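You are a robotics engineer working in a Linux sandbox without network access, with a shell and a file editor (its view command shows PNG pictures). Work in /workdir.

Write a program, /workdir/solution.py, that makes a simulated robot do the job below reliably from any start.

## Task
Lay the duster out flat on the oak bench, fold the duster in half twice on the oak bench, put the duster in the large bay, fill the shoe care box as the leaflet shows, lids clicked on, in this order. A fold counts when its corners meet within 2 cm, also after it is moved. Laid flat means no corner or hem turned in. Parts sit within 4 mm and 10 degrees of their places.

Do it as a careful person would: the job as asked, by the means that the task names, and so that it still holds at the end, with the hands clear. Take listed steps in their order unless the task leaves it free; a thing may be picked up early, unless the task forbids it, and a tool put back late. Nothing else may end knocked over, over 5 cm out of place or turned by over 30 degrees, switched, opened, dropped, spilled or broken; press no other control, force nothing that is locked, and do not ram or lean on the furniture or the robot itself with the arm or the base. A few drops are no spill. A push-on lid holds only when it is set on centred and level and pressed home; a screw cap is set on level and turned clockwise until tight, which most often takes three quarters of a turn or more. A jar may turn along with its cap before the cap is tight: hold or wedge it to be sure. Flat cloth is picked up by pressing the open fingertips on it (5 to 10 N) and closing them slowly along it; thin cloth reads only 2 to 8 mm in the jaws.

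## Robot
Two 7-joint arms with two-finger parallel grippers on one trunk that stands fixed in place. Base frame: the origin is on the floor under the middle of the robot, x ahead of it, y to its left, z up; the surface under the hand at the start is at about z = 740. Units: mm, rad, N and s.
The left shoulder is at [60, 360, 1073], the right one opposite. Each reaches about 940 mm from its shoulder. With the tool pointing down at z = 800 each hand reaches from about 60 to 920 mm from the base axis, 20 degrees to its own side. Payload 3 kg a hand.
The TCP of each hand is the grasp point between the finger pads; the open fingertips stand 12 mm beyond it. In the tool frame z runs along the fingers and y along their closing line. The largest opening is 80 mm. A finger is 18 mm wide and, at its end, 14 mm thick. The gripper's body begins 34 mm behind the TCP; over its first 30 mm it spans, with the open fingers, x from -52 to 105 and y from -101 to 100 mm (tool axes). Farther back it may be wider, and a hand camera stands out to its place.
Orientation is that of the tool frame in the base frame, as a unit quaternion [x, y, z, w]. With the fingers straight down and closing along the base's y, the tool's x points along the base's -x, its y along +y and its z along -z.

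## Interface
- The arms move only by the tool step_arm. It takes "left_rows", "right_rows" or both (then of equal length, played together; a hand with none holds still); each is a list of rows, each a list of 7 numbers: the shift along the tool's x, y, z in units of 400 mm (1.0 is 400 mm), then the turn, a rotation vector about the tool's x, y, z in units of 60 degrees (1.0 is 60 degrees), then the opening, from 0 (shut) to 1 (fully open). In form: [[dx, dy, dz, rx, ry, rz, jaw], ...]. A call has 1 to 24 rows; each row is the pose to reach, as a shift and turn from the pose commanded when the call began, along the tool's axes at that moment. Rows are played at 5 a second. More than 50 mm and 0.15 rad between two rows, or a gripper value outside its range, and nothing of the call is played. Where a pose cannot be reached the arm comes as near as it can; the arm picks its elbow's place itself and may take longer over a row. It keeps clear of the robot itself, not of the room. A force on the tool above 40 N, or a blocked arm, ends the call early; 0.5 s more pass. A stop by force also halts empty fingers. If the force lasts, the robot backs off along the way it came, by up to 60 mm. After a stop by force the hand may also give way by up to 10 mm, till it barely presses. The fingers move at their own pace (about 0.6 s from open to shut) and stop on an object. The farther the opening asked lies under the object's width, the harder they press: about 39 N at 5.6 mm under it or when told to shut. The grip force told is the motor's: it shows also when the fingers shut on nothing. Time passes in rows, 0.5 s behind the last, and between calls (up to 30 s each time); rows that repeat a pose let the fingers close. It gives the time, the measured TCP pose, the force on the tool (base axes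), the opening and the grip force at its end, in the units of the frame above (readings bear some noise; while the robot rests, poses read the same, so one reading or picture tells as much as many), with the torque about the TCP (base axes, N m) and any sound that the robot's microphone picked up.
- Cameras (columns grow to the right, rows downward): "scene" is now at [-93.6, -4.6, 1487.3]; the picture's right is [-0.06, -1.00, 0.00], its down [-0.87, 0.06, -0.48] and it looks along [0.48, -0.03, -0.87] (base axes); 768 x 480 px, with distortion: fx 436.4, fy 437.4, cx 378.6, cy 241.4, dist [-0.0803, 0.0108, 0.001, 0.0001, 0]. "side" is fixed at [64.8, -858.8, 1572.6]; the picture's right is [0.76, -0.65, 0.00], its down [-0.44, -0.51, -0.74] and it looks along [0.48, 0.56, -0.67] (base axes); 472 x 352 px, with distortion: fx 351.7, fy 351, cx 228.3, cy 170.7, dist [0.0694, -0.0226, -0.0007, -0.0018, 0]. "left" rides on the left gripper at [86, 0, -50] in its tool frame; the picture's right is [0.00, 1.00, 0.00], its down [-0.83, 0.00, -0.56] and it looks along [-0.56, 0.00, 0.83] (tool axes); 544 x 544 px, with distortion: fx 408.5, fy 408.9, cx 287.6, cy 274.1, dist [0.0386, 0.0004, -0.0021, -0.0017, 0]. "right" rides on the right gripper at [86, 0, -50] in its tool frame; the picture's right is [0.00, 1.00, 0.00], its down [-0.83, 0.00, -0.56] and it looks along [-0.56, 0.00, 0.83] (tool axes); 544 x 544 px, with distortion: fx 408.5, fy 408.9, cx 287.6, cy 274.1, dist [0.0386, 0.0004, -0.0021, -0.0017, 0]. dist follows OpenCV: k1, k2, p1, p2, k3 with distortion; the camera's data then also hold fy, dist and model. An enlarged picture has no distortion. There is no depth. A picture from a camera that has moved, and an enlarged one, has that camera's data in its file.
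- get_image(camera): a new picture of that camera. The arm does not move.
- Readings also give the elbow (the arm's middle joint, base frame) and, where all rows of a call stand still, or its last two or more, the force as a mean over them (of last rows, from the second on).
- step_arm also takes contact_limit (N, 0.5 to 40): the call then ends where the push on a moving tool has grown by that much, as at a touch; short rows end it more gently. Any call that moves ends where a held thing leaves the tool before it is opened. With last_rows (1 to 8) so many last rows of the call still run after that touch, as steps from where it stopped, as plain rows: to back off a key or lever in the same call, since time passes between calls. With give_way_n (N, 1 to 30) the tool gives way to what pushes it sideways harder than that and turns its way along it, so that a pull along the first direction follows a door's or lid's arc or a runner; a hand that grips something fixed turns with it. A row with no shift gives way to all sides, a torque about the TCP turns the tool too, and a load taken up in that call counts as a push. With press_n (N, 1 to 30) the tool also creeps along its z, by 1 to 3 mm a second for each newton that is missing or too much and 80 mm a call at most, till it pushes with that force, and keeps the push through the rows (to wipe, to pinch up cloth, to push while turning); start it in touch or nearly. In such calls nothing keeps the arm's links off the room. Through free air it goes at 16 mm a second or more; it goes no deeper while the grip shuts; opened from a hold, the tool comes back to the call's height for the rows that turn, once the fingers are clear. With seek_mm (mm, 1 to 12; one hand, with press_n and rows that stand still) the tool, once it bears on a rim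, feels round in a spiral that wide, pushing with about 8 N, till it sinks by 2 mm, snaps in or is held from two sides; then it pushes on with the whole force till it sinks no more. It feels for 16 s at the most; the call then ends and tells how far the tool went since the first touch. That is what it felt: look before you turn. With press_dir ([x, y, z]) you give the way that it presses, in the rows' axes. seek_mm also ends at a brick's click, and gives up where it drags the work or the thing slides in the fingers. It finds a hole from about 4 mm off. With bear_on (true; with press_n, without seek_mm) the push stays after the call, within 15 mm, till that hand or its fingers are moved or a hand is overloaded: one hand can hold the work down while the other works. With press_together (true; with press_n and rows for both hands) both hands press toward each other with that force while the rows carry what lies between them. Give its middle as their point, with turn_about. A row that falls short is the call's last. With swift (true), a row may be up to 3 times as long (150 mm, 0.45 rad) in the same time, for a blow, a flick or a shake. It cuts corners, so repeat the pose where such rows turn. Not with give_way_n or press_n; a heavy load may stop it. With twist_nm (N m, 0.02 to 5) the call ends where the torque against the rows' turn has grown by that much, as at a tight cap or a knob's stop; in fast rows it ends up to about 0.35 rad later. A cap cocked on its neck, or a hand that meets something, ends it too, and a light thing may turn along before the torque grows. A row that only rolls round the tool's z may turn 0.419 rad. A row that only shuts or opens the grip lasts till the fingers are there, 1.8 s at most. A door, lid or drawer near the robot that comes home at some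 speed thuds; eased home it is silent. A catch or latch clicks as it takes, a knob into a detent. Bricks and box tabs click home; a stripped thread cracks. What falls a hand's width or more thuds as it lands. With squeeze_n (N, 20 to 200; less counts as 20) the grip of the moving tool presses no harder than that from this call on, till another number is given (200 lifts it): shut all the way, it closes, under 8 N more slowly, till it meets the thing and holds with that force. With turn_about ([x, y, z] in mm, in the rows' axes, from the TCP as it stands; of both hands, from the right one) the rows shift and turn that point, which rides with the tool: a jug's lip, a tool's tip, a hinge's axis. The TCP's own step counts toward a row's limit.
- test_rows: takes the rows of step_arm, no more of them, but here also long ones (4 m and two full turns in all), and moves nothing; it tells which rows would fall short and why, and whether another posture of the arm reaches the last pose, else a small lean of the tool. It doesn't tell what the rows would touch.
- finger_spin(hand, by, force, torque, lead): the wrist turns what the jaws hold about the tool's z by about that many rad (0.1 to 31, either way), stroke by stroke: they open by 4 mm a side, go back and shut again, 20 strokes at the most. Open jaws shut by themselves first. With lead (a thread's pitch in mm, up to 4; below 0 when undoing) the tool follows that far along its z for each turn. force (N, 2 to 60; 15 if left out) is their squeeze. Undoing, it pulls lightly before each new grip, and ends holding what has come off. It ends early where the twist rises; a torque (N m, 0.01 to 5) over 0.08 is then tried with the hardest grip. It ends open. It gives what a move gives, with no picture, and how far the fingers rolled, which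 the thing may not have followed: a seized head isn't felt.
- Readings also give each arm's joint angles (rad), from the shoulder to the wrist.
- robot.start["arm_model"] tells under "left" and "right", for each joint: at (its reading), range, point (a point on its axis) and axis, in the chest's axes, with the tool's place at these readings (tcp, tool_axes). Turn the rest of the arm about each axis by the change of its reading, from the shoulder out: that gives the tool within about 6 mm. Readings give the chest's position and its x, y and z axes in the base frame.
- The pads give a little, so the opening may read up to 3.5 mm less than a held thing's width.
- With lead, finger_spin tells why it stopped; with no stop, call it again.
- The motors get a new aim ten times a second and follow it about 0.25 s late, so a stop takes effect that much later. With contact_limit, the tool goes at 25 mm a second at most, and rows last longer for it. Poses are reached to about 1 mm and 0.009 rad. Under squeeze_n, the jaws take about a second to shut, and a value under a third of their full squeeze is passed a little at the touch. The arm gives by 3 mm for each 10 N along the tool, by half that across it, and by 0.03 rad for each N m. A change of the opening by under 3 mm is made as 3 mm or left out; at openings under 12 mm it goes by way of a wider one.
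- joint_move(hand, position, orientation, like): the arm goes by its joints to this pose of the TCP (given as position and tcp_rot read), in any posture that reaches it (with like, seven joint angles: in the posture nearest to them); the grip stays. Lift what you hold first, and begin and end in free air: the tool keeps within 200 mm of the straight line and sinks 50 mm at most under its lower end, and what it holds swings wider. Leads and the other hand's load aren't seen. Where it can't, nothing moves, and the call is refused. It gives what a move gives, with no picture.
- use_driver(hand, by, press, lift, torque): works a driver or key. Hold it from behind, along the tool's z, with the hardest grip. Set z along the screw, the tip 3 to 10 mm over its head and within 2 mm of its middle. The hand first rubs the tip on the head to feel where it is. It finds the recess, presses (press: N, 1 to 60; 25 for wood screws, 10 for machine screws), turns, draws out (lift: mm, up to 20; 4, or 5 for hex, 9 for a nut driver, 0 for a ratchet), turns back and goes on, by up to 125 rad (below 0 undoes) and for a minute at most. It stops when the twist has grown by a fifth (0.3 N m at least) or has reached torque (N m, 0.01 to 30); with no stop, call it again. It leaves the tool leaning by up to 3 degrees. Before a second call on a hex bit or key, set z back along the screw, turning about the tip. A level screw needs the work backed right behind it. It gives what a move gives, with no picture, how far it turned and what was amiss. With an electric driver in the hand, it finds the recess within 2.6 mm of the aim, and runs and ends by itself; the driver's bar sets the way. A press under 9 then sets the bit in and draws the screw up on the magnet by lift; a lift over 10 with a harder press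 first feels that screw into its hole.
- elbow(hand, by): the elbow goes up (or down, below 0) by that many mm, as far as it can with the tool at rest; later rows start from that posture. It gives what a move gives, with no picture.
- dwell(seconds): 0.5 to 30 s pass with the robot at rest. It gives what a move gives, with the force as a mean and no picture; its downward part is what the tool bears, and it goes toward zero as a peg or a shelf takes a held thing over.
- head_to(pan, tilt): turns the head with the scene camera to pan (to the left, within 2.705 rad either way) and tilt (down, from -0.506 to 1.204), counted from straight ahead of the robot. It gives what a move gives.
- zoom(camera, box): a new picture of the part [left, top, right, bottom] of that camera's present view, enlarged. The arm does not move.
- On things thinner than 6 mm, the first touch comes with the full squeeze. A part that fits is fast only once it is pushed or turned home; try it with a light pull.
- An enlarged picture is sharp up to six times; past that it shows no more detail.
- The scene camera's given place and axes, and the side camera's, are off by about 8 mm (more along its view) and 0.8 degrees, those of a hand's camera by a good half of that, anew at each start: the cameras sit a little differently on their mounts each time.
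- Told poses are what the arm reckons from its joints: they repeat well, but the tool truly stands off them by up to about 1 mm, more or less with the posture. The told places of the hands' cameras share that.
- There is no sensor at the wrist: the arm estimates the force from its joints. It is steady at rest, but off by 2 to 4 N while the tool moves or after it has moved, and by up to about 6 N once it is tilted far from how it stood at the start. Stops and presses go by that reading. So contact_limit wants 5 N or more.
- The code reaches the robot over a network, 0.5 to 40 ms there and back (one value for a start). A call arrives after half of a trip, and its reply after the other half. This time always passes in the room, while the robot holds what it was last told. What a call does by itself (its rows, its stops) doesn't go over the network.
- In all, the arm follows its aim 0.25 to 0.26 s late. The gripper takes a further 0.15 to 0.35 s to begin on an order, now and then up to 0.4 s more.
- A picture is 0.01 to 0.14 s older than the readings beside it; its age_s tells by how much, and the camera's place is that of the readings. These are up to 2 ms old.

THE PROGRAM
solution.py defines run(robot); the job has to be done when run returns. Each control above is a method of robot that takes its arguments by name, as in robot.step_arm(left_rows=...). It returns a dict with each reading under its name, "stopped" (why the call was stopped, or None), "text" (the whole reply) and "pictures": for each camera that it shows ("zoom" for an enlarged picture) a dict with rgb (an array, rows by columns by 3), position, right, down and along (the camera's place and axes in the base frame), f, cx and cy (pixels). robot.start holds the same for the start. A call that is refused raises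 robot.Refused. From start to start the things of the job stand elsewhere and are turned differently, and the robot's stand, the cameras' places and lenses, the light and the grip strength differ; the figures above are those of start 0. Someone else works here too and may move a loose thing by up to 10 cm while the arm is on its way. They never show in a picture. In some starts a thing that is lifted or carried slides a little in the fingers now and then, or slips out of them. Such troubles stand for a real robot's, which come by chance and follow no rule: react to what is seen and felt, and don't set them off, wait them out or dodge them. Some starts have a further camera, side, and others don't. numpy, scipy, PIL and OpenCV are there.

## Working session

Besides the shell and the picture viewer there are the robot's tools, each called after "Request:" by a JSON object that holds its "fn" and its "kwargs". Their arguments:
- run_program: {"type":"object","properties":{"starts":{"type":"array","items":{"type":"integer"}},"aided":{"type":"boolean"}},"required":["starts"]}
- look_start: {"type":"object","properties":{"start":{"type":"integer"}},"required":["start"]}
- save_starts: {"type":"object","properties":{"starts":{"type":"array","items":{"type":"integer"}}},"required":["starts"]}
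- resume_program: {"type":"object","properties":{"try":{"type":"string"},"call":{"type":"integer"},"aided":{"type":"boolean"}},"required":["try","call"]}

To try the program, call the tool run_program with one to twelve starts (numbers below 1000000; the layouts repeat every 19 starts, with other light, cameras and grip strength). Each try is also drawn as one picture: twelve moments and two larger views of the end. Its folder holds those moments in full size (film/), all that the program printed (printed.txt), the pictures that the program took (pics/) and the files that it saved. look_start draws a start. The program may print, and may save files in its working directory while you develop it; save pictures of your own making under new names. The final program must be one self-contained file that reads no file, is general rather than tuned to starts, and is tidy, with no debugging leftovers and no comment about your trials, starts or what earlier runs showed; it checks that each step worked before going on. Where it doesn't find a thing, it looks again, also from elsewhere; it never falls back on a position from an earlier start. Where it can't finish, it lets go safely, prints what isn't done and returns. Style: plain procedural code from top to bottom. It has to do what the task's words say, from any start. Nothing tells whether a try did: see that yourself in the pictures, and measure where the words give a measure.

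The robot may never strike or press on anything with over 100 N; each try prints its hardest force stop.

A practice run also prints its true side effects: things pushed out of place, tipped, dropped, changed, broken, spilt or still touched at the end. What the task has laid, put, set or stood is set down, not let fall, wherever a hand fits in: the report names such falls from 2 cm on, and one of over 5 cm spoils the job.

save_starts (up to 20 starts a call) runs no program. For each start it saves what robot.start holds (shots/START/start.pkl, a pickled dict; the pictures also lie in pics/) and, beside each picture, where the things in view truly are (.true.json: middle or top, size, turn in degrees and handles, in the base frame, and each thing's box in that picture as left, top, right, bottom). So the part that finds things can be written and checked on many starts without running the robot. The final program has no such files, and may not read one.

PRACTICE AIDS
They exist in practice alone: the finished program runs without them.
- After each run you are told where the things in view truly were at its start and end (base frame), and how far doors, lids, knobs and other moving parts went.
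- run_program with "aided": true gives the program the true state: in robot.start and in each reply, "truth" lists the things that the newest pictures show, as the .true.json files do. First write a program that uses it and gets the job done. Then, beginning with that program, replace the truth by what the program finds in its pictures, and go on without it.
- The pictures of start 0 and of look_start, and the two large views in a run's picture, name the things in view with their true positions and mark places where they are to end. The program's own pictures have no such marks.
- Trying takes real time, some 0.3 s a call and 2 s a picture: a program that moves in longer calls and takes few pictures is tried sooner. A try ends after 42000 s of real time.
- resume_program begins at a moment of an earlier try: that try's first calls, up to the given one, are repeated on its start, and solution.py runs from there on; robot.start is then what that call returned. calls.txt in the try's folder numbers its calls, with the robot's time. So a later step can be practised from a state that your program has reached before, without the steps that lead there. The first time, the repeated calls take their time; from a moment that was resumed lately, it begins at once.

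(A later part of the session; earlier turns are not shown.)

```bash
cd /workdir && cat dev/hook.py && cat src/a_core.py && cat src/d_outline.py
```

```text
import os, re, sys, time, json, pickle, traceback
_log = open('log.txt', 'w')
_t0 = time.time()
NAME = {'tin': 'polish tin', 'lid': 'polish lid', 'brush': 'shining brush', 'dauber': 'polish dauber'}
def _fmt(x):
    if isinstance(x, np.ndarray): x = x.tolist()
    if isinstance(x, (float, np.floating)): return ('%.2f' if abs(x) < 1 else '%.1f') % x
    if isinstance(x, (list, tuple)): return '[' + ','.join(_fmt(v) for v in x) + ']'
    return str(x)
def note(*a):
    _log.write('%d|%.0f ' % (_dev.calls, _dev.time) + ' '.join(_fmt(x) for x in a) + '\n'); _log.flush()
_dev = SimpleNamespace(calls=0, time=0, truth=[], pics=0)
def startno():
    m = re.search(r'start(\d+)', os.getcwd())
    return int(m.group(1)) if m else int(os.environ.get('MOCK', 0))
def true_things(name): return [x for x in _dev.truth if x['name'] == NAME.get(name, name)]
def truth(kind, near):
    t = true_things(kind)
    if not t: return ''
    t = min(t, key=lambda x: apart(x['centre'], near))
    return 'true-est ' + _fmt([t['centre'][0] - near[0], t['centre'][1] - near[1], t['foot_top_z'][1] - near[2]]) + ' tilt %s' % t['tilt']
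def truth_box(pose, found):
    t = true_things('shoe care box')
    if not t: return ''
    p = placed(from_box(pose[:3]), [*t[0]['centre'][:2], BENCH, wrap(t[0]['yaw'] + 90, now.box[3], 180)])[0]
    return 'true-est ' + _fmt((p - found[:3])[:2])
class _Wrap:
    def __init__(s, robot): s._r = robot; s.start = robot.start; s.Refused = robot.Refused
    def __getattr__(s, name):
        def call(**kw):
            r = getattr(s._r, name)(**kw); _dev.calls += 1; _dev.time = r.get('time', _dev.time)
            if r.get('pictures'):
                _dev.pics += 1
                t = r.get('truth'); _dev.truth = (t['things'] if isinstance(t, dict) else t) or []
            elif name != 'test_rows':
                extra = [l for l in r['text'].split('\n') if l and not l.startswith(('left_', 'right_', 'time', 'chest', 'head', 'left joints', 'right joints', 'stops so far')) and 'as much as was asked' not in l]
                if extra: note('  TEXT', ' / '.join(e[:230] for e in extra))
            return r
        return call
def note_save():
    pickle.dump({k: v for k, v in vars(now).items() if k not in ('robot', 'reading')}, open('state_%03d.pkl' % _dev.calls, 'wb'))
def _load(robot, f):
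    vars(now).update(pickle.load(open('/workdir/runs/' + f, 'rb'))); now.robot, now.reading = robot, robot.start
def _begin(robot):
    now.robot, now.reading, now.stowed = robot, robot.start, []
    now.turn = {hand: rotation(hand) for hand in HANDS}; now.jaw = {hand: 80 for hand in HANDS}
    now.mount = {camera: np.zeros(6) for camera in ('left', 'right', 'scene')}
def note_keep(name, pic):
    d = {k: v for k, v in pic.items() if isinstance(k, str)}; d['truth'] = _dev.truth
    pickle.dump(d, open('my_%03d%s.pkl' % (_dev.calls, name), 'wb'))
def note_corner(tag, p):
    d = true_things('duster')
    if not d: return note('corner', tag, p)
    c = np.array(d[0]['own_corners']); near = [i for i in range(4) if apart(c[i], p) < 40]
    note('corner', tag, p, 'true-est', ['c%d' % i + _fmt((c[i] - p).round().astype(int)) for i in near])
def _layers(d):
    c = np.array(d[0]['own_corners'], float)
    return c[[1, 2, 3, 0]] if _dev.side < 0 else c[[2, 1, 0, 3]]   # top, bottom, second, third
def _cloth():
    d = true_things('duster')
    if not d: return ''
    c = np.array(d[0]['own_corners']); pairs = [(i, j) for i in range(4) for j in range(i)]
    far = max(np.linalg.norm(c[i] - c[j]) for i, j in pairs); flat = max(apart(c[i], c[j]) for i, j in pairs); l = _layers(d)
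    m = [1, -_dev.side, 1]
    if far < 80: return 'SPREAD %.0f/%.0f' % (far, flat) + _fmt((placed(l[:3] - l[3], [0, 0, 0, -_dev.yaw]) * m).round().astype(int)) + ' z%d' % l[3][2]
    if d[0]['lies_open'] < 0.6 and apart(c[0], c[1]) < 70: return 'FOLD1 L' + _fmt(placed(c[1] - c[0], [0, 0, 0, -_dev.yaw])[0].round().astype(int)) + ' R' + _fmt(placed(c[2] - c[3], [0, 0, 0, -_dev.yaw])[0].round().astype(int)) + _fmt(c[[0, 3], 2].astype(int))
    return 'OPEN %s ' % d[0]['lies_open'] + _fmt(c.astype(int))
_dev.yaw = 0; _dev.side = 1
def note_sheet(s):
    if s is not None: _dev.yaw = s.yaw
    note(_cloth(), s and (s.sides.round().astype(int), round(s.stray), round(s.yaw)))
def note_cloth(tag):
    note_keep('d', close_up(now.duster, 240)); note(tag, _cloth())
def note_hand(hand, tag):
    note_keep(hand[0], picture(hand)); d = true_things('duster')
    if d:
        c = np.array(d[0]['own_corners']); p = at(position(hand), BENCH)
        c = _layers(d); note(tag, ['TB23'[i] + _fmt(((c[i] - p) * [1, -_dev.side, 1]).round().astype(int)) for i in (0, 3, 2, 1) if apart(c[i], p) < 185])
def variant(): return STARTS.index(startno()) if startno() in globals().get('STARTS', []) else 0
_run = globals().get('run')
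def print(*a): note('PRINT', *a)
def run(robot):
    try: (globals().get('main') or _run)(_Wrap(robot))
    except Exception:
        note(traceback.format_exc())
    note('END real', time.time() - _t0)
"""Folds the duster, lays it in the shoe care box and fills the box as its leaflet shows.

Lengths are in mm in the robot's base frame, angles in degrees. A thing's pose is (x, y, z, yaw).
A hand's heading is the way it faces: its camera is behind, and its fingers close across that way.
"""
from types import SimpleNamespace

import cv2
import numpy as np
from scipy import ndimage
from scipy.optimize import least_squares
from scipy.spatial.transform import Rotation as Rot

BENCH = 740.0
HANDS = ('left', 'right')
SIDE = {'left': 1, 'right': -1}
SHOULDER = {'left': np.array([60.0, 360.0, 1073.0]), 'right': np.array([60.0, -360.0, 1073.0])}
DOWN = Rot.from_quat([0, 1, 0, 0])
UP = np.array([0.0, 0.0, 1.0])
COLOURS = ('black', 'brown', 'cream')

now = SimpleNamespace()  # the robot, its last readings and what has been found so far


class Stuck(Exception):
    """A step that could not be done."""


# ---------------------------------------------------------------- geometry

def unit(degrees):
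    return np.array([np.cos(np.radians(degrees)), np.sin(np.radians(degrees)), 0.0])


def bearing(v):
    return float(np.degrees(np.arctan2(v[1], v[0])))


def wrap(degrees, centre=0.0, span=360.0):
    return (degrees - centre + span / 2) % span - span / 2 + centre


def at(p, z):
    return np.array([p[0], p[1], z], float)


def apart(p, q):
    """Distance as seen from above."""
    return float(np.hypot(p[0] - q[0], p[1] - q[1]))


def facing(heading, pitch=0.0):
    """Tool pointing down; a positive pitch swings the fingers forward."""
    return Rot.from_euler('ZY', [heading, -pitch], degrees=True) * DOWN


def placed(points, poses, shift=1):
    """Points of a thing's own frame in the base frame, for one pose or many."""
    poses = np.asarray(poses, float)[..., None, :]
    c, s = np.cos(np.radians(poses[..., 3])), np.sin(np.radians(poses[..., 3]))
    x, y, z = np.atleast_2d(np.asarray(points, float)).T
    return np.stack([c * x - s * y, s * x + c * y, z + 0 * c], -1) + shift * poses[..., :3]


def grid(pose, reach, steps):
    axes = [c + np.arange(-round(r / s), round(r / s) + 1) * s for c, r, s in zip(pose, reach, steps)]
    return np.stack(np.meshgrid(*axes, indexing='ij'), -1)


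# ---------------------------------------------------------------- moving

def position(hand):
    return np.array(now.reading[hand + '_position'], float)


def rotation(hand):
    return Rot.from_quat(now.reading[hand + '_tcp_rot'])


def opening(hand):
    return now.reading[hand + '_opening']


def force(hand):
    return np.array(now.reading[hand + '_contact_force'], float)


def split(hand, turn):
    """A tool's rotation as its lean and its heading, the heading counted within the wrist's range."""
    turn = turn * DOWN.inv()
    x, y, z, w = turn.as_quat()
    heading = np.radians(wrap(np.degrees(2 * np.arctan2(z, w)), -50 * SIDE[hand]))
    return np.r_[(turn * Rot.from_rotvec(-heading * UP)).as_rotvec()[:2], heading]


def joined(v):
    return Rot.from_rotvec([v[0], v[1], 0]) * Rot.from_rotvec(v[2] * UP) * DOWN


def play(paths, **options):
    """Plays each hand's list of (position, rotation, opening); tells whether all of it was played."""
    for i in range(0, len(next(iter(paths.values()))), 24):
        rows = {}
        for hand, path in paths.items():
            back = now.turn[hand].inv()
            rows[hand + '_rows'] = [
                [*(back.apply(p - position(hand)) / 400).tolist(),
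                 *((back * turn).as_rotvec() / np.radians(60)).tolist(), float(np.clip(jaw / 80, 0, 1))]
                for p, turn, jaw in path[i:i + 24]]
        now.reading = now.robot.step_arm(**rows, **options)
        whole = not now.reading['stopped'] and 'out of reach' not in now.reading['text']
        for hand, path in paths.items():
            p, turn, now.jaw[hand] = path[i:i + 24][-1]
            astray = (rotation(hand).inv() * turn).magnitude() > (0.06 if 'press_n' in options else 0.02)
            now.turn[hand] = turn if whole and not astray else rotation(hand)
            if (astray or np.linalg.norm(position(hand) - p) > 6) and not options: note('  miss', hand, position(hand) - p, (rotation(hand).inv() * turn).magnitude())
        if not whole:
            return False
    return True


def go(ways, step=45.0, **options):
    """Takes hands together through waypoints (position, rotation, opening); None keeps what was before."""
    paths = {hand: [] for hand in ways}
    last = {hand: (position(hand), now.turn[hand], now.jaw[hand]) for hand in ways}
    for stage in zip(*ways.values()):
        goal = {hand: tuple(old if new is None else new for old, new in zip(last[hand], point))
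                for hand, point in zip(ways, stage)}
        begin, end = ({hand: np.r_[pose[hand][0], split(hand, pose[hand][1])] for hand in ways} for pose in (last, goal))
        rows = 1 + int(max(max(np.linalg.norm(d[:3]) / step, np.linalg.norm(d[3:]) / 0.14)
                           for d in (end[hand] - begin[hand] for hand in ways)))
        for hand in ways:
            paths[hand] += [(v[:3], joined(v[3:]), goal[hand][2]) for v in np.linspace(begin[hand], end[hand], rows + 1)[1:]]
        last = goal
    return play(paths, **options)


def together(*stages):
    """Stages, each with a waypoint for every hand, as the hands' ways."""
    return {hand: [stage[hand] for stage in stages] for hand in stages[0]}


def move(hand, p=None, turn=None, jaw=None, **options):
    return go({hand: [(p, turn, jaw)]}, **options)


def stay(hands, rows, jaw=None, **options):
    """Keeps hands where they are for some rows."""
    return play({hand: [(position(hand), now.turn[hand], now.jaw[hand] if jaw is None else jaw)] * rows
                 for hand in hands}, **options)


def rise(hands, by, jaw=None):
    return go({hand: [(position(hand) + by * UP, None, jaw)] for hand in hands})


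def untwist(hand, p=None, turn=None):
    """Takes an arm to a pose, or leaves its hand where it is, in the posture with the elbow on top."""
    p, turn = position(hand) if p is None else p, now.turn[hand] if turn is None else turn
    like = [0, 0, 0, 2.2, 0, 1, float(split(hand, turn)[2])]
    try:
        now.reading = now.robot.joint_move(hand=hand, position=np.asarray(p, float).tolist(),
                                           orientation=turn.as_quat().tolist(), like=like)
    except now.robot.Refused as refusal:
        note('refused', refusal)
        return False
    now.turn[hand] = turn if (rotation(hand).inv() * turn).magnitude() < 0.02 else rotation(hand)
    note('untwisted', hand, now.reading[hand + '_joint angles'])
    return True


def travel(ways, step=45.0):
    """A move through free air that has to arrive; an arm that falls short goes on alone."""
    if go(ways, step):
        return
    if now.reading['stopped'] and max(np.linalg.norm(force(hand)) for hand in ways) > 15:
        raise Stuck('a hand ran into something')
    for hand, way in ways.items():
        p, turn, jaw = (next((point[i] for point in way[::-1] if point[i] is not None), None) for i in range(3))
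        if not move(hand, p, turn, jaw) and not (untwist(hand) and move(hand, p, turn, jaw)):
            raise Stuck('the %s hand does not get where it should' % hand)


def leaned(hand, p, turn):
    """The rotation, tipped as far as the arm needs it to reach a place far from its shoulder."""
    way = at(np.subtract(p, SHOULDER[hand]), 0)
    out = np.arcsin(np.clip((np.linalg.norm(way) - 784) / 200, 0, 0.5))
    return Rot.from_rotvec(np.cross(way, UP) / np.linalg.norm(way) * out) * turn


def park(*hands):
    """Lifts hands and draws them aside, out of the head camera's view of the bench."""
    travel({hand: [(at(position(hand), max(position(hand)[2], BENCH + 150)), None, None),
                   ([520, 380 * SIDE[hand], BENCH + 340], facing(0), None)] for hand in hands})
    for hand in hands:
        if abs(now.reading[hand + '_joint angles'][2]) > 0.6:
            untwist(hand)


# ---------------------------------------------------------------- seeing the duster

DUSTER = 294.0  # the length of its hems


def orange(pic, points):
    """Above zero where a point has the duster's colour: pinker than oak in its sheen, deeper in its folds."""
    bright, red, yellow = np.moveaxis(tones_at(pic, points), -1, 0)
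    sheen = red - 0.2 * yellow + 0.25 * bright - 0.045
    deep = (red + 0.4 * yellow + 0.38 * np.maximum(bright, -1.0) - 0.25) / 3
    overexposed = np.where(bright + red + pic['oak'][:2].sum() > 5.53, (yellow - 0.1) / 2, -1)
    return np.where(in_view(pic, points), np.clip(np.max([sheen, deep, overexposed], axis=0), -0.06, 0.3), -0.06)


def behind_box(pic, points):
    rim_high = points + (pic['at'] - points) * (BENCH + 36 - points[..., 2:]) / (pic['at'][2] - points[..., 2:])
    return np.any([(np.abs(from_box(p))[..., :2] < [163, 108]).all(-1) for p in (points, rim_high)], axis=0)


def cloth_mask(pic, points, strict):
    """Where the duster shows. Strictly, a sharp edge has to part it from wood that is tinted by its light."""
    score = orange(pic, points)
    mask = ndimage.gaussian_filter(np.minimum(score, 0.06), 0.8) > 0
    if not strict or mask.sum() < 2500:
        return mask
    score = ndimage.gaussian_filter(score, 1.0)
    sure = ndimage.binary_erosion(score > 0.35 * np.percentile(score[mask], 70), iterations=2)
    seeds = np.where(sure, 2, ndimage.binary_erosion(score < -0.01, border_value=1)).astype(np.int32)
    colours = cv2.GaussianBlur(tones_at(pic, points), (0, 0), 0.7) * [50, 260, 120] + [128, 60, 80]
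    return cv2.watershed(np.clip(colours, 0, 255).astype(np.uint8), seeds) == 2


def outline(pic, centre, reach, z=2.0, strict=False, beside_box=True):
    """The duster's outline as it shows on a level plane: a point for each mm, anticlockwise; else None."""
    points = plane(centre[0] - reach, centre[0] + reach, centre[1] - reach, centre[1] + reach, BENCH + z, 1)
    disc = cv2.getStructuringElement(cv2.MORPH_ELLIPSE, (7, 7))
    mask = cloth_mask(pic, points, strict)
    mask[[0, -1]] = mask[:, [0, -1]] = False
    if beside_box:
        mask &= ~behind_box(pic, points)
    mask = ndimage.binary_fill_holes(cv2.morphologyEx(mask.astype(np.uint8), cv2.MORPH_CLOSE, disc)).astype(np.uint8)
    core = largest_patch(cv2.morphologyEx(mask, cv2.MORPH_OPEN, disc, iterations=3)).astype(np.uint8)
    if core.sum() < 2500:
        return None
    mask &= cv2.dilate(core, disc, iterations=5)
    rim = max(cv2.findContours(mask, cv2.RETR_EXTERNAL, cv2.CHAIN_APPROX_NONE)[0], key=len)[:, 0]
    rim = ndimage.gaussian_filter1d(points[rim[:, 1], rim[:, 0]], 1.0, axis=0, mode='wrap')
    along = np.r_[0, np.cumsum(np.linalg.norm(np.diff(rim, axis=0), axis=1))]
    return np.stack([np.interp(np.arange(along[-1]), along, v) for v in rim.T], 1)


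def line_through(points):
    """A point and the direction of the straight line that most of the points follow, in their order."""
    dx, dy, x, y = cv2.fitLine(points[:, :2].astype(np.float32), cv2.DIST_L1, 0, 0.01, 0.001)[:, 0]
    way = np.array([dx, dy, 0.0])
    return np.array([x, y, points[0, 2]], float), way * np.sign(way @ (points[-1] - points[0]))


def crossing(a, b):
    (p, u), (q, v) = a, b
    return p + u * np.cross(q - p, v)[2] / np.cross(u, v)[2]


def hem(rim, p, way, begin, end, within=20):
    """The line that an outline follows near a stretch of the line from p along a bearing; else None."""
    along, across = (rim - p) @ unit(way), (rim - p) @ unit(way + 90)
    aligned_with = np.abs((np.roll(rim, -3, 0) - np.roll(rim, 3, 0)) @ unit(way)) > 4.5
    near = np.flatnonzero((along > begin) & (along < end) & (np.abs(across) < within) & aligned_with)
    return line_through(rim[near[np.argsort(along[near])]]) if len(near) > 0.45 * (end - begin) else None


def corner_seen(hand, p, ways, begin=10, end=70):
    """Where two hems cross in a hand's picture that should leave p along these bearings; else None."""
    pic = picture(hand)
    note_keep(hand[0], pic)
    rim = outline(pic, p, 130, strict=True)
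    if rim is None:
        return None
    rim = rim[in_view(pic, rim, 6)]
    close = rim[np.linalg.norm((rim - p)[:, :2], axis=1) < 60]
    if not len(close):
        return None
    p = close[(close @ (unit(ways[0]) + unit(ways[1]))).argmin()]
    lines = [hem(rim, p, way, begin, end, 24) for way in ways]
    if any(line is None for line in lines):
        return None
    p = crossing(*((line[0], unit(way)) for line, way in zip(lines, ways)))
    note_corner(hand, p)
    return p if in_view(pic, p, 14) else None


def tips(rim):
    """An outline's points that may be corners, with the bearings of their hems and how far from square they are."""
    ahead, behind = np.roll(rim, -14, 0) - rim, rim - np.roll(rim, 14, 0)
    bend = np.degrees(np.arctan2(np.cross(behind, ahead)[:, 2], (behind * ahead).sum(1)))
    found = []
    for i in np.flatnonzero((bend > 50) & (bend == ndimage.maximum_filter1d(bend, 25, mode='wrap'))):
        sides = [np.take(rim, i + way * np.arange(4, 26), 0, mode='wrap') for way in (1, -1)]
        lines = [line_through(side) for side in sides]
        angle = wrap(bearing(lines[1][1]) - bearing(lines[0][1]), 180)
        if 35 < angle < 135 and apart(crossing(*lines), rim[i]) < 7:
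            crooked = sum(np.abs(np.cross(side - p, way)[:, 2]).mean() for side, (p, way) in zip(sides, lines))
            found.append(SimpleNamespace(
                at=crossing(*lines), hems=[bearing(way) for _, way in lines], inward=bearing(lines[0][1]) + angle / 2,
                flaw=abs(angle - 90) / 15 + 2 * crooked + apart(crossing(*lines), rim[i]) / 2))
    return found


def sheet(rim, yaw=0.0):
    """An outline as four straight sides, anticlockwise from the near right corner for one who faces along yaw.

    Gives the corners, the sides' lengths and how far the outline strays from them; None if it has no such sides.
    """
    middle, size, turn = cv2.minAreaRect(rim[:, :2].astype(np.float32))
    yaw = wrap(turn, yaw, 90)
    size = np.array(size[::-1] if round((yaw - turn) / 90) % 2 else size)
    rough = placed(np.c_[size / 2 * [[-1, -1], [1, -1], [1, 1], [-1, 1]], np.zeros(4)], [*middle, rim[0, 2], yaw])
    lines = [hem(rim, rough[i], yaw + 90 * i, 0.12 * size[i % 2], 0.88 * size[i % 2]) for i in range(4)]
    if any(line is None for line in lines):
        return None
    corners = np.array([crossing(lines[i - 1], lines[i]) for i in range(4)])
    inside = np.min([np.cross(way, rim - p)[:, 2] for p, way in lines], axis=0)
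    return SimpleNamespace(
        corners=corners, middle=corners.mean(0), stray=float(np.abs(inside).max()),
        sides=np.array([apart(corners[i], corners[i - 3]) for i in range(4)]),
        yaw=yaw + np.mean([wrap(bearing(way) - yaw - 90 * i) for i, (_, way) in enumerate(lines)]))


def look_at_duster(z=2.0):
    """A picture and the duster's outline in it, looked for where it was last and then all round."""
    for pic, reach in zip(views(now.duster, 240), (240, 330, 330)):
        rim = outline(pic, now.duster, reach, z)
        note_keep('s', pic)
        if rim is not None and np.abs(rim - now.duster)[:, :2].max() < reach - 4:
            now.duster = (rim.min(0) + rim.max(0)) / 2
            return pic, rim
    raise Stuck('the duster is not in sight')


def folded_as(length, width, z, yaw=0.0):
    """The duster's four sides if it lies on the bench as a rectangle of about this size and height; else None."""
    look_at_bench()
    pic, rim = look_at_duster(z)
    for rim in (rim, outline(pic, now.duster, 240, z, strict=True)):
        shape = None if rim is None else sheet(rim, yaw)
        note_sheet(shape)
        if shape and np.abs(shape.sides - [length, width] * 2).max() < 3 + 4 * z and shape.stray < 5 + 2.5 * z:
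            return shape
    return None


def duster_in_bay():
    """Whether the duster shows as a small square within the bay's walls."""
    bay = placed(BAY, now.box)[0]
    for pic in views(bay, 240):
        rim = outline(pic, bay, 220, 16, strict=True, beside_box=False)
        note_keep('s', pic)
        if rim is not None:
            rim = from_box(rim) - BAY
            note('bay', _cloth(), rim.min(0)[:2], rim.max(0)[:2])
            if (np.abs(rim[:, :2]) < [102, 108]).all() and np.ptp(rim[:, :2], axis=0).min() > 115:
                return True
    return False
```

```bash
cd /workdir; cat dev/pics.py; ls runs/053_start210 runs/053_start221 runs/053_start218 runs/053_start213 | head -150 | tr '\n' ' '; grep -E "closed2|hang|landed2" runs/053_start{210,211,218,221}/log.txt | cut -c1-60
```

```text
# usage: pics.py px cols run_start:name,name ...   (names like 045l; a bare letter or * pattern is globbed)
exec(open('/workdir/dev/off.py').read())
W, cols = int(sys.argv[1]), int(sys.argv[2]); ims = []
for arg in sys.argv[3:]:
    d, names = arg.split(':'); run, k = d.split('_'); fs = sorted(glob.glob(f'runs/{run}_start{k}/my_*.pkl'))
    sel = []
    for n in names.split(','):
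        if '~' in n: a, b = n.split('~'); sel += fs[int(a or 0):int(b) if b else None]
        else: sel.append(fs[int(n)] if int(n) < len(fs) else None)
    for f in sel:
        if f is None: ims.append(np.zeros((W, W, 3), np.uint8)); continue
        p = load(f); t = things(p, 'duster') if p.get('truth') else []; im = p['rgb'][:, :, ::-1].copy()
        if im.shape[0] != im.shape[1]:
            if t:
                uv = project(p, np.array(t[0]['own_corners'] + t[0]['corners'])); (x0, y0), (x1, y1) = uv.min(0), uv.max(0)
                s = int(max(x1 - x0, y1 - y0) + 60); im = cv2.getRectSubPix(im, (s, s), (float(x0 + x1) / 2, float(y0 + y1) / 2))
            else: im = im[:, 144:624]
        im = cv2.resize(im, (W, W), interpolation=cv2.INTER_AREA if im.shape[0] > W else cv2.INTER_CUBIC)
        cv2.putText(im, f'{k}:{fs.index(f)}:{f[-8:-4]}', (3, 14), 0, 0.5, (255, 255, 0), 1, cv2.LINE_AA); ims.append(im)
mont('tmp/m.png', ims, cols, W)
runs/053_start210: calls.txt film film.png log.txt my_027s.pkl my_030l.pkl my_036s.pkl my_039r.pkl my_056s.pkl my_058l.pkl my_059r.pkl my_065l.pkl my_066r.pkl my_075s.pkl my_084s.pkl my_090l.pkl my_094l.pkl my_096l.pkl my_103s.pkl my_113s.pkl my_115r.pkl my_126s.pkl pics printed.txt solution.py state_103.pkl  runs/053_start213: calls.txt film film.png log.txt my_027s.pkl my_030l.pkl my_036s.pkl my_039r.pkl my_056s.pkl pics printed.txt solution.py  runs/053_start218: calls.txt film film.png log.txt my_027s.pkl my_030l.pkl my_036s.pkl my_039r.pkl my_056s.pkl my_058l.pkl my_059r.pkl my_065l.pkl my_066r.pkl my_075s.pkl my_084s.pkl my_090l.pkl my_094l.pkl my_096l.pkl my_105s.pkl my_114s.pkl my_116r.pkl my_122b.pkl my_127s.pkl pics printed.txt solution.py state_105.pkl  runs/053_start221: calls.txt film film.png log.txt my_028s.pkl my_031l.pkl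 my_037s.pkl my_040r.pkl my_057s.pkl my_059l.pkl my_060r.pkl my_066l.pkl my_067r.pkl my_076s.pkl my_085s.pkl my_091l.pkl my_095l.pkl my_097l.pkl my_106s.pkl my_115s.pkl my_117r.pkl my_129s.pkl my_131s.pkl my_133s.pkl pics printed.txt solution.py state_106.pkl runs/053_start210/log.txt:90|131 closed2 [T[118,-18,2],3[111
runs/053_start210/log.txt:94|137 hang [T[10,-20,35],3[1,-17,
runs/053_start210/log.txt:96|141 landed2 [T[116,-17,2],3[113
runs/053_start211/log.txt:89|128 closed2 [T[131,-2,2],3[127,
runs/053_start211/log.txt:93|134 hang [T[7,-16,27],3[1,-6,17
runs/053_start211/log.txt:95|138 landed2 [T[129,-2,3],3[129,
runs/053_start218/log.txt:90|124 closed2 [T[130,0,3],3[129,-
runs/053_start218/log.txt:94|129 hang [T[14,0,21],3[2,-1,17]
runs/053_start218/log.txt:96|133 landed2 [T[129,1,5],3[130,-
runs/053_start221/log.txt:91|134 closed2 [T[116,-21,1],3[112
runs/053_start221/log.txt:95|140 hang [T[29,-27,46],3[18,-17
runs/053_start221/log.txt:97|144 landed2 [T[115,-23,1],3[111
```

```bash
cd /workdir && python3 dev/pics.py 380 5 053_210:10~15 053_218:10~15 053_221:10~15
```

```text
(no output)
```

View /workdir/tmp/m.png

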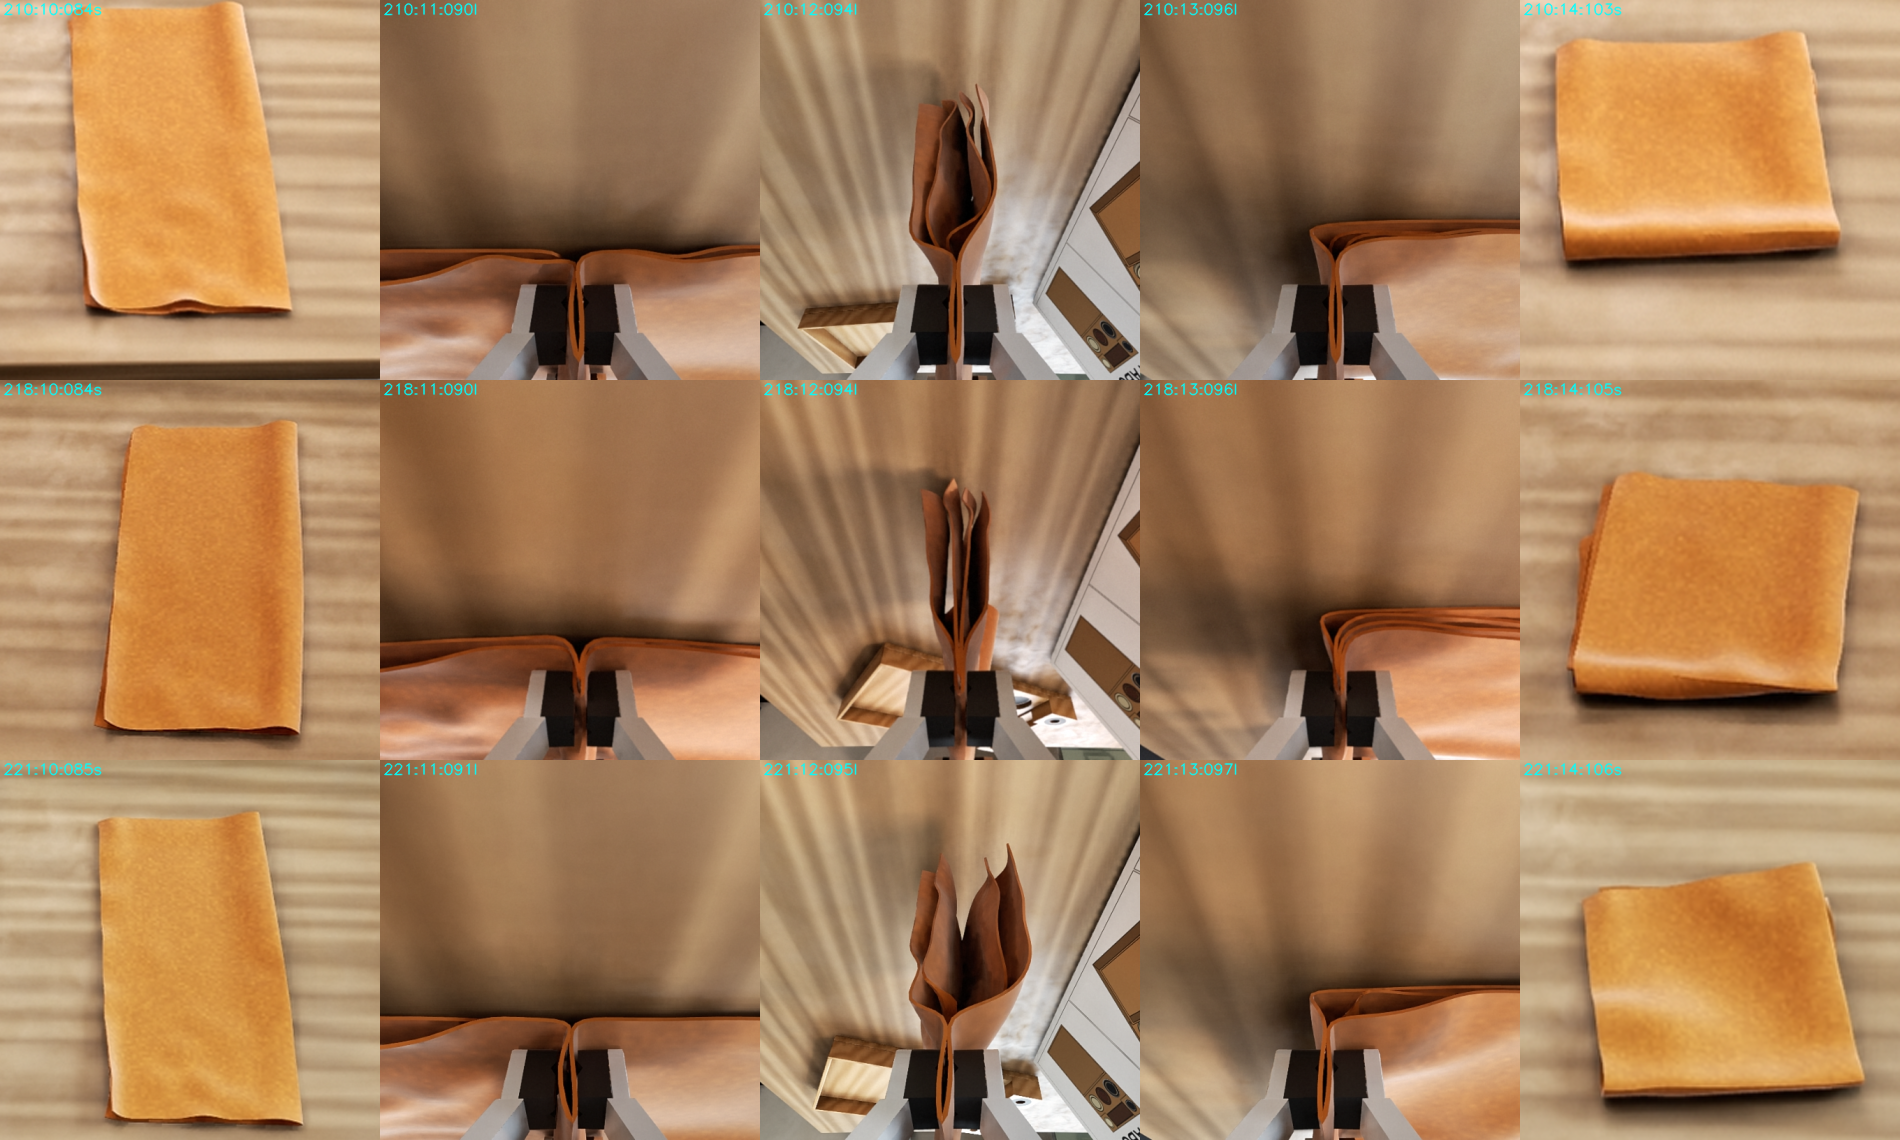

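```bash
cd /workdir && cat runs/053_start213/log.txt | cut -c1-220 | tail -14; grep -h -A3 "force on" runs/053_start{209,220}/log.txt | cut -c1-330; python3 dev/pics.py 380 5 053_213:0~5 053_209:10~15
```

```text
23|18 mount [-7.1,5.9,-5.2] [2.0,-2.0,-2.5] 29 err 14.7
24|24 mount [5.7,-1.2,-5.4] [3.2,-5.6,-8.2] 11 err 2.8
26|24 spot brush [56]
26|24 spot dauber [67,66]
26|24 found [598.8,-350.0,740.0,-7.0] [black,brown,cream] [black,cream] {('tin', 'black'): [508.8, 242.9, 765.7, 0.0], ('tin', 'brown'): [507.0, 392.7, 765.9, 0.0], ('tin', 'cream'): [507.9, 318.0, 765.8, 0.0], ('lid', '
30|34 corner tip [4.0,147.7,128.5,-171.7] [1.8,137.0] [551.4,-72.9,758.9] true-est [c0[3,-4,-2]]
33|38 pinched [[left,[541.6,-67.0,756.1],2.9]]
39|45 corner tip [2.4,119.1,69.3,169.9] [2.2,118.7] [521.4,-75.4,742.2] true-est [c3[-1,-1,-1]]
42|48 pinched [[right,[518.1,-57.2,753.9],6.8]]
45|56 span 263.8
56|76 OPEN 0.75 [[632,164,742],[500,139,741],[343,-60,746],[629,-106,741]] None
56|76 OPEN 0.75 [[632,164,742],[500,139,741],[343,-60,746],[629,-106,741]] None
56|76 PRINT Stopped the duster does not lie flat
56|76 END real 573.7
62|82   TEXT stopped in row 4 (left hand): the force on the tool passed its limit at 40 N (the readings are from after the stop); the commanded pose is now the measured one
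62|82 pinched [[left,[289.9,134.2,753.9],2.5],[right,[293.2,-130.7,754.5],1.9]]
65|86 corner left [553.7,156.1,742.0] true-est [c0[0,-3,0]]
65|86 guess left [-0.87,0.86,0.00]
--
63|87   TEXT stopped in row 4 (left hand): the force on the tool passed its limit at 40 N (the readings are from after the stop); the commanded pose is now the measured one
63|87 pinched [[left,[292.7,85.1,753.9],2.2],[right,[292.6,-179.7,757.5],2.0]]
66|91 corner left [556.6,99.1,742.0] true-est [c0[-8,-8,15]]
66|91 guess left [-0.30,1.0,0.00]
```

View /workdir/tmp/m.png

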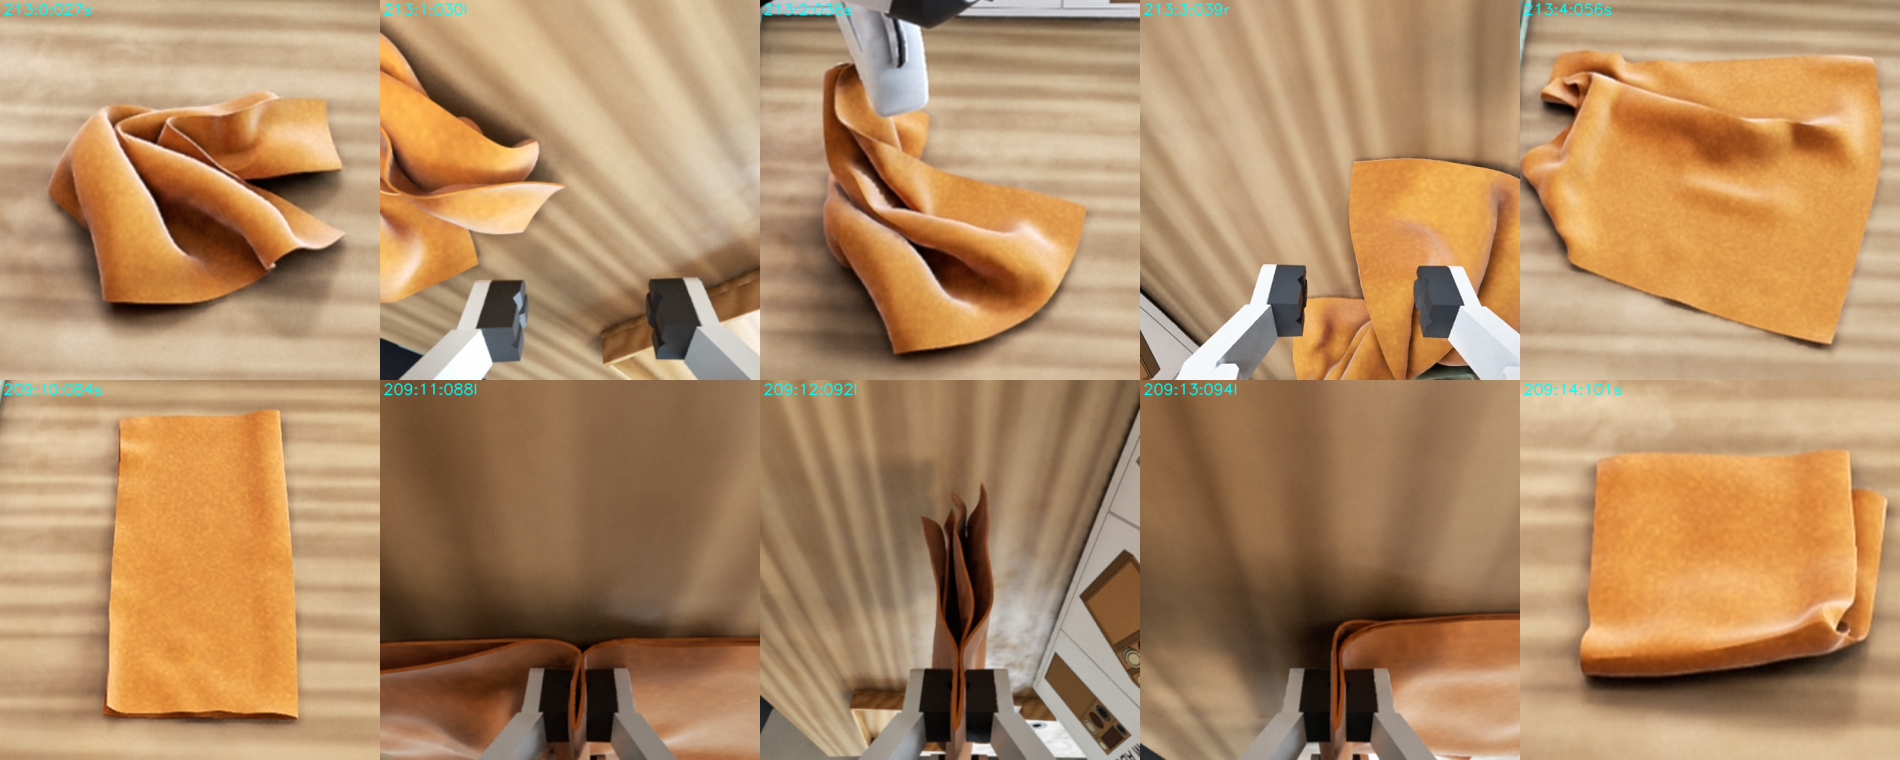

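```bash
cd /workdir && cat src/e_parts.py
```

```text
# ---------------------------------------------------------------- handling the parts

def obstacles(but):
    """Points on the leaflet's face, on the rims of the tray and the box, and on the tops of all parts but one."""
    points = [now.tray, placed(BOX_RIM[:, :3], now.box)]
    points += [stroke((z / 2, -212, z), (z / 2, 212, z), 60)[:, :3] + now.leaflet for z in range(10, 200, 15)]
    for name, pose in [*now.parts.items(), *((name, home(name)) for name in now.stowed)]:
        if name != but:
            rim = frame(-60, 60, -19, 19, 0, 20) if name[0] == 'brush' else ring(PARTS[name[0]].width / 2 + 0.5, 0)
            points.append(placed(rim[:, :3], pose))
    return np.vstack(points)


def clearance(p, turn, jaw, points):
    """How far the fingers and the gripper's body stay from points on the tops of things."""
    x, y, z = turn.inv().apply(points - p).T
    blocks = ((-9, 9, jaw / 2, jaw / 2 + 14, 12), (-11, 11, jaw / 2, jaw / 2 + 22, -10), (-52, 105, 0, 101, -34))
    return min(np.max([x0 - x, x - x1, y0 - abs(y), abs(y) - y1, z - z1], axis=0).min() for x0, x1, y0, y1, z1 in blocks)


def grip_point(kind, pose, shift):
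    return pose[:3] + shift * unit(pose[3]) + (12 - PARTS[kind].depth) * UP


def free_grip(hand, name, pose):
    """A heading, a pitch and a shift along the part with which a hand has room to hold a part at this pose."""
    kind, points = name[0], obstacles(name)
    pitch = float(np.degrees(np.arcsin(np.clip((apart(pose, SHOULDER[hand]) - 765) / 200, 0, 0.55))))
    best = bearing(pose[:3] - SHOULDER[hand]) if pitch > 0 else 25.0 * (hand == 'right')
    if kind == 'brush':
        best, options = 50, [(wrap(pose[3] + turn), 0, shift) for turn in (0, 180) for shift in (0, -10, 10, -20, 20)]
    else:
        pitch = 35.0 if kind == 'dauber' and hand == 'right' else pitch
        options = [(best + turn, pitch, 0) for turn in range(-75, 76, 5) if abs(turn) <= 35 or pitch < 5]

    def merit(option):
        room = clearance(grip_point(kind, pose, option[2]), facing(*option[:2]), PARTS[kind].jaw, points)
        return min(room, 9) + 0.1 * min(room, 25) - 0.01 * abs(option[0] - best) - 0.1 * abs(option[2])

    note('grip', hand, name, max(options, key=merit), merit(max(options, key=merit)))
    return max(options, key=merit)


def part_seen(pic, kind, pose, reach, least, rise=0):
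    """A part's pose in a hand camera's picture, or None if it is not near the guess."""
    pose = np.r_[pose[:3], bearing(pose[:3] - pic['at']) if kind == 'dauber' else pose[3]]
    found, score = fit(pic, PARTS[kind].edges, pose, (reach, reach, rise, 6 * (kind == 'brush')))
    note('seen', kind, reach, rise, 'score', score, 'moved', found - pose, truth(kind, found))
    if score < least + 0.05 or np.abs(found - pose)[:3].max() > 6: note_keep('q', dict(pic, guess=pose, kind=kind))
    return found if score > least else None


def place_seen(pic, pose):
    """Where a hand camera's picture shows a place in the box, or None if the box is not where it was."""
    edges = box_edges()
    edges = edges[in_view(pic, placed(edges[:, :3], now.box), 10)] - [*from_box(pose[:3])[:2], 0, 0, 0, 0]
    if len(edges) < 20:
        return None
    found, score = fit(pic, edges, [*pose[:2], BENCH, now.box[3]], (5, 5, 0, 2))
    note('place', len(edges), 'score', score, 'moved', found - [*pose[:2], BENCH, now.box[3]], truth_box(pose, found))
    if score < 0.3: note_keep('b', dict(pic, box=now.box))
    return np.r_[found[:2], pose[2], pose[3] + found[3] - now.box[3]] if score > 0.22 else None


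def holds(hand, kind):
    return now.jaw[hand] == 0 and abs(opening(hand) - PARTS[kind].width) < 3.5


def let_go(hand, jaw):
    stay([hand], 3, jaw)
    go({hand: [(position(hand) + 25 * UP, None, None), (position(hand) + 85 * UP, None, None)]}, step=30)


def pick(hand, name):
    """Grips a part and gives the middle of its top in the tool's frame; None if the part was not there."""
    kind, pose = name[0], now.parts[name]
    part = PARTS[kind]
    heading, pitch, shift = free_grip(hand, name, pose)
    p = grip_point(kind, pose, shift)
    travel({hand: [(at(position(hand), max(position(hand)[2], BENCH + 170)), None, None),
                   (at(p, BENCH + 200), facing(heading, pitch), part.jaw)]})
    travel({hand: [(p + 85 * UP, None, None)]})
    pose = part_seen(picture(hand), kind, pose, 10, 0.4)
    if pose is None:
        return None
    p = grip_point(kind, pose, shift)
    turn = facing(wrap(pose[3], heading, 180) if kind == 'brush' else heading, pitch)
    if (move(hand, p + (part.depth + 6) * UP, turn, step=25) and part_seen(picture(hand), kind, pose, 4, 0.28) is not None
            and move(hand, p, contact_limit=8)):
        stay([hand], 3, 0, squeeze_n=60)
        note('gripped', opening(hand), position(hand) - p)
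        if holds(hand, kind):
            return rotation(hand).inv().apply(pose[:3] - position(hand))
    let_go(hand, part.jaw)
    return None


def bring(hand, name, offset, places, turn):
    """Carries a part low over the bench by way of these places; tells whether it is still held."""
    part = PARTS[name[0]]
    way = [(at(p, BENCH + part.carried) - turn.apply(offset), turn, None) for p in places]
    go({hand: [(at(position(hand), way[0][0][2]), None, None)] + way}, step=35)
    top = position(hand) + rotation(hand).apply(offset)
    now.parts[name] = np.r_[at(top, BENCH + floor_at(top) + part.height), np.degrees(split(hand, rotation(hand))[2])]
    if not holds(hand, name[0]):
        note('LOST', name, top, opening(hand))
        return False
    if np.linalg.norm(position(hand) - way[-1][0]) > 10:
        travel({hand: [way[-1]]})
    return True


def set_down(hand, name, offset):
    """Stands a held part on the bench where both hands reach it; tells whether that worked."""
    part = PARTS[name[0]]
    top = at(work_place() - [100, 0, 0], BENCH + part.height)
    if not holds(hand, name[0]) or not bring(hand, name, offset, [top], now.turn[hand]):
        stay([hand], 1, part.jaw)
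        return False
    p = top - rotation(hand).apply(offset)
    move(hand, p + 14 * UP)
    move(hand, p - 1.5 * UP, step=2.5, contact_limit=6)
    note('set down', position(hand) - p, force(hand), opening(hand))
    now.parts[name][:3] = top
    let_go(hand, part.width + 16)
    park(hand)
    return True


def in_hand(pic, kind, offset):
    """Where a picture shows the top of the part in the right hand, in the tool's frame; else None."""
    turn = rotation('right')
    guess = np.r_[position('right') + turn.apply(offset), np.degrees(split('right', turn)[2])]
    pose = part_seen(pic, kind, guess, 7, 0.22, 9)
    return None if pose is None else turn.inv().apply(pose[:3] - position('right'))


def pushed_home(kind, p):
    """Lowers the right hand with a part to p, feeling for the recess or pressing a lid on; tells whether it sits."""
    move('right', p - 1.5 * UP, step=3, contact_limit=7)
    gap = position('right')[2] - p[2]
    note('lowered', position('right') - p, force('right'))
    if kind == 'lid':
        if 'snap' not in now.reading['text'] and gap < 8:
            stay(['right'], 6, press_n=30)
        if 'snap' not in now.reading['text'] and gap < 8:
            move('right', position('right') - 4 * UP, step=1)
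        note('pressed', position('right') - p, force('right'))
        return 'snap' in now.reading['text']
    if gap > 3:
        stay(['right'], 3, press_n=9, seek_mm=4, press_dir=rotation('right').inv().apply(-UP).tolist())
        note('sought', position('right') - p, force('right'))
        if position('right')[2] - p[2] > 1:
            move('right', at(position('right'), p[2] - 1.5), step=3, contact_limit=7)
            note('lowered', position('right') - p, force('right'))
    return position('right')[2] - p[2] < 3


def seat(name, offset):
    """Puts the part that the right hand has gripped in its place in the box; tells whether it sits there."""
    kind, goal = name[0], home(name)
    part, before = PARTS[kind], goal[:3] - 60 * unit(now.box[3])
    heading, pitch = {'brush': (goal[3], 0), 'dauber': free_grip('right', name, goal)[:2]}.get(kind, (now.box[3] + 36, 0))
    gripped = in_hand(picture('right'), kind, offset)
    if gripped is None:
        return False

    # The hand stops a little beyond the place, so that its camera sees both the part and the place.
    if not bring('right', name, offset, [before, goal[:3] + 35 * (pitch == 0) * unit(heading)], facing(heading, pitch)):
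        return False
    pic = picture('right')
    goal, held = place_seen(pic, goal), in_hand(pic, kind, offset)
    if goal is not None and held is not None:
        slid = held - gripped
        note('offset', offset, gripped, 'slid', slid)
        offset = np.array([offset[0], gripped[1], offset[2]]) + slid * (np.linalg.norm(slid) > 3)
        turn = facing(goal[3] if kind == 'brush' else heading, pitch)
        p = goal[:3] - turn.apply(offset)
        move('right', at(p, position('right')[2]), turn)
        if pushed_home(kind, p):
            let_go('right', part.width + (5 if kind in ('tin', 'lid') else 10))
            now.parts[name] = goal
            return part_seen(picture('right'), kind, goal, 4, 0.28) is not None
    if holds('right', kind):
        bring('right', name, offset, [before], now.turn['right'])
    return False


def fill(name):
    """Gets a part into the box: the left hand brings it over from the tray, the right one takes it on."""
    for _ in range(8):
        hand = 'left' if now.parts[name][1] > work_place()[1] + 120 else 'right'
        if hand == 'right':
            find_box()
        offset = pick(hand, name)
        if offset is not None and hand == 'right' and seat(name, offset):
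            del now.parts[name]
            now.stowed.append(name)
            park(hand)
            return
        if offset is None or not set_down(hand, name, offset) or hand == 'right':
            look_around()
    raise Stuck('the %s %s does not go into its place' % name[::-1])


def out_of_place():
    """The parts that do not show in their places in the box."""
    find_box()
    missing = list(now.stowed)
    for pic in views(now.box, 200):
        note_keep('e', pic); note('final', [(name, round(fit(pic, PARTS[name[0]].edges, home(name), (3, 3, 0, 2))[1], 2)) for name in missing])
        missing = [name for name in missing if ('lid', name[1]) not in now.stowed or name[0] != 'tin']
        missing = [name for name in missing if part_seen(pic, name[0], home(name), 3, 0.25) is None]
        if not missing:
            break
    return missing
```

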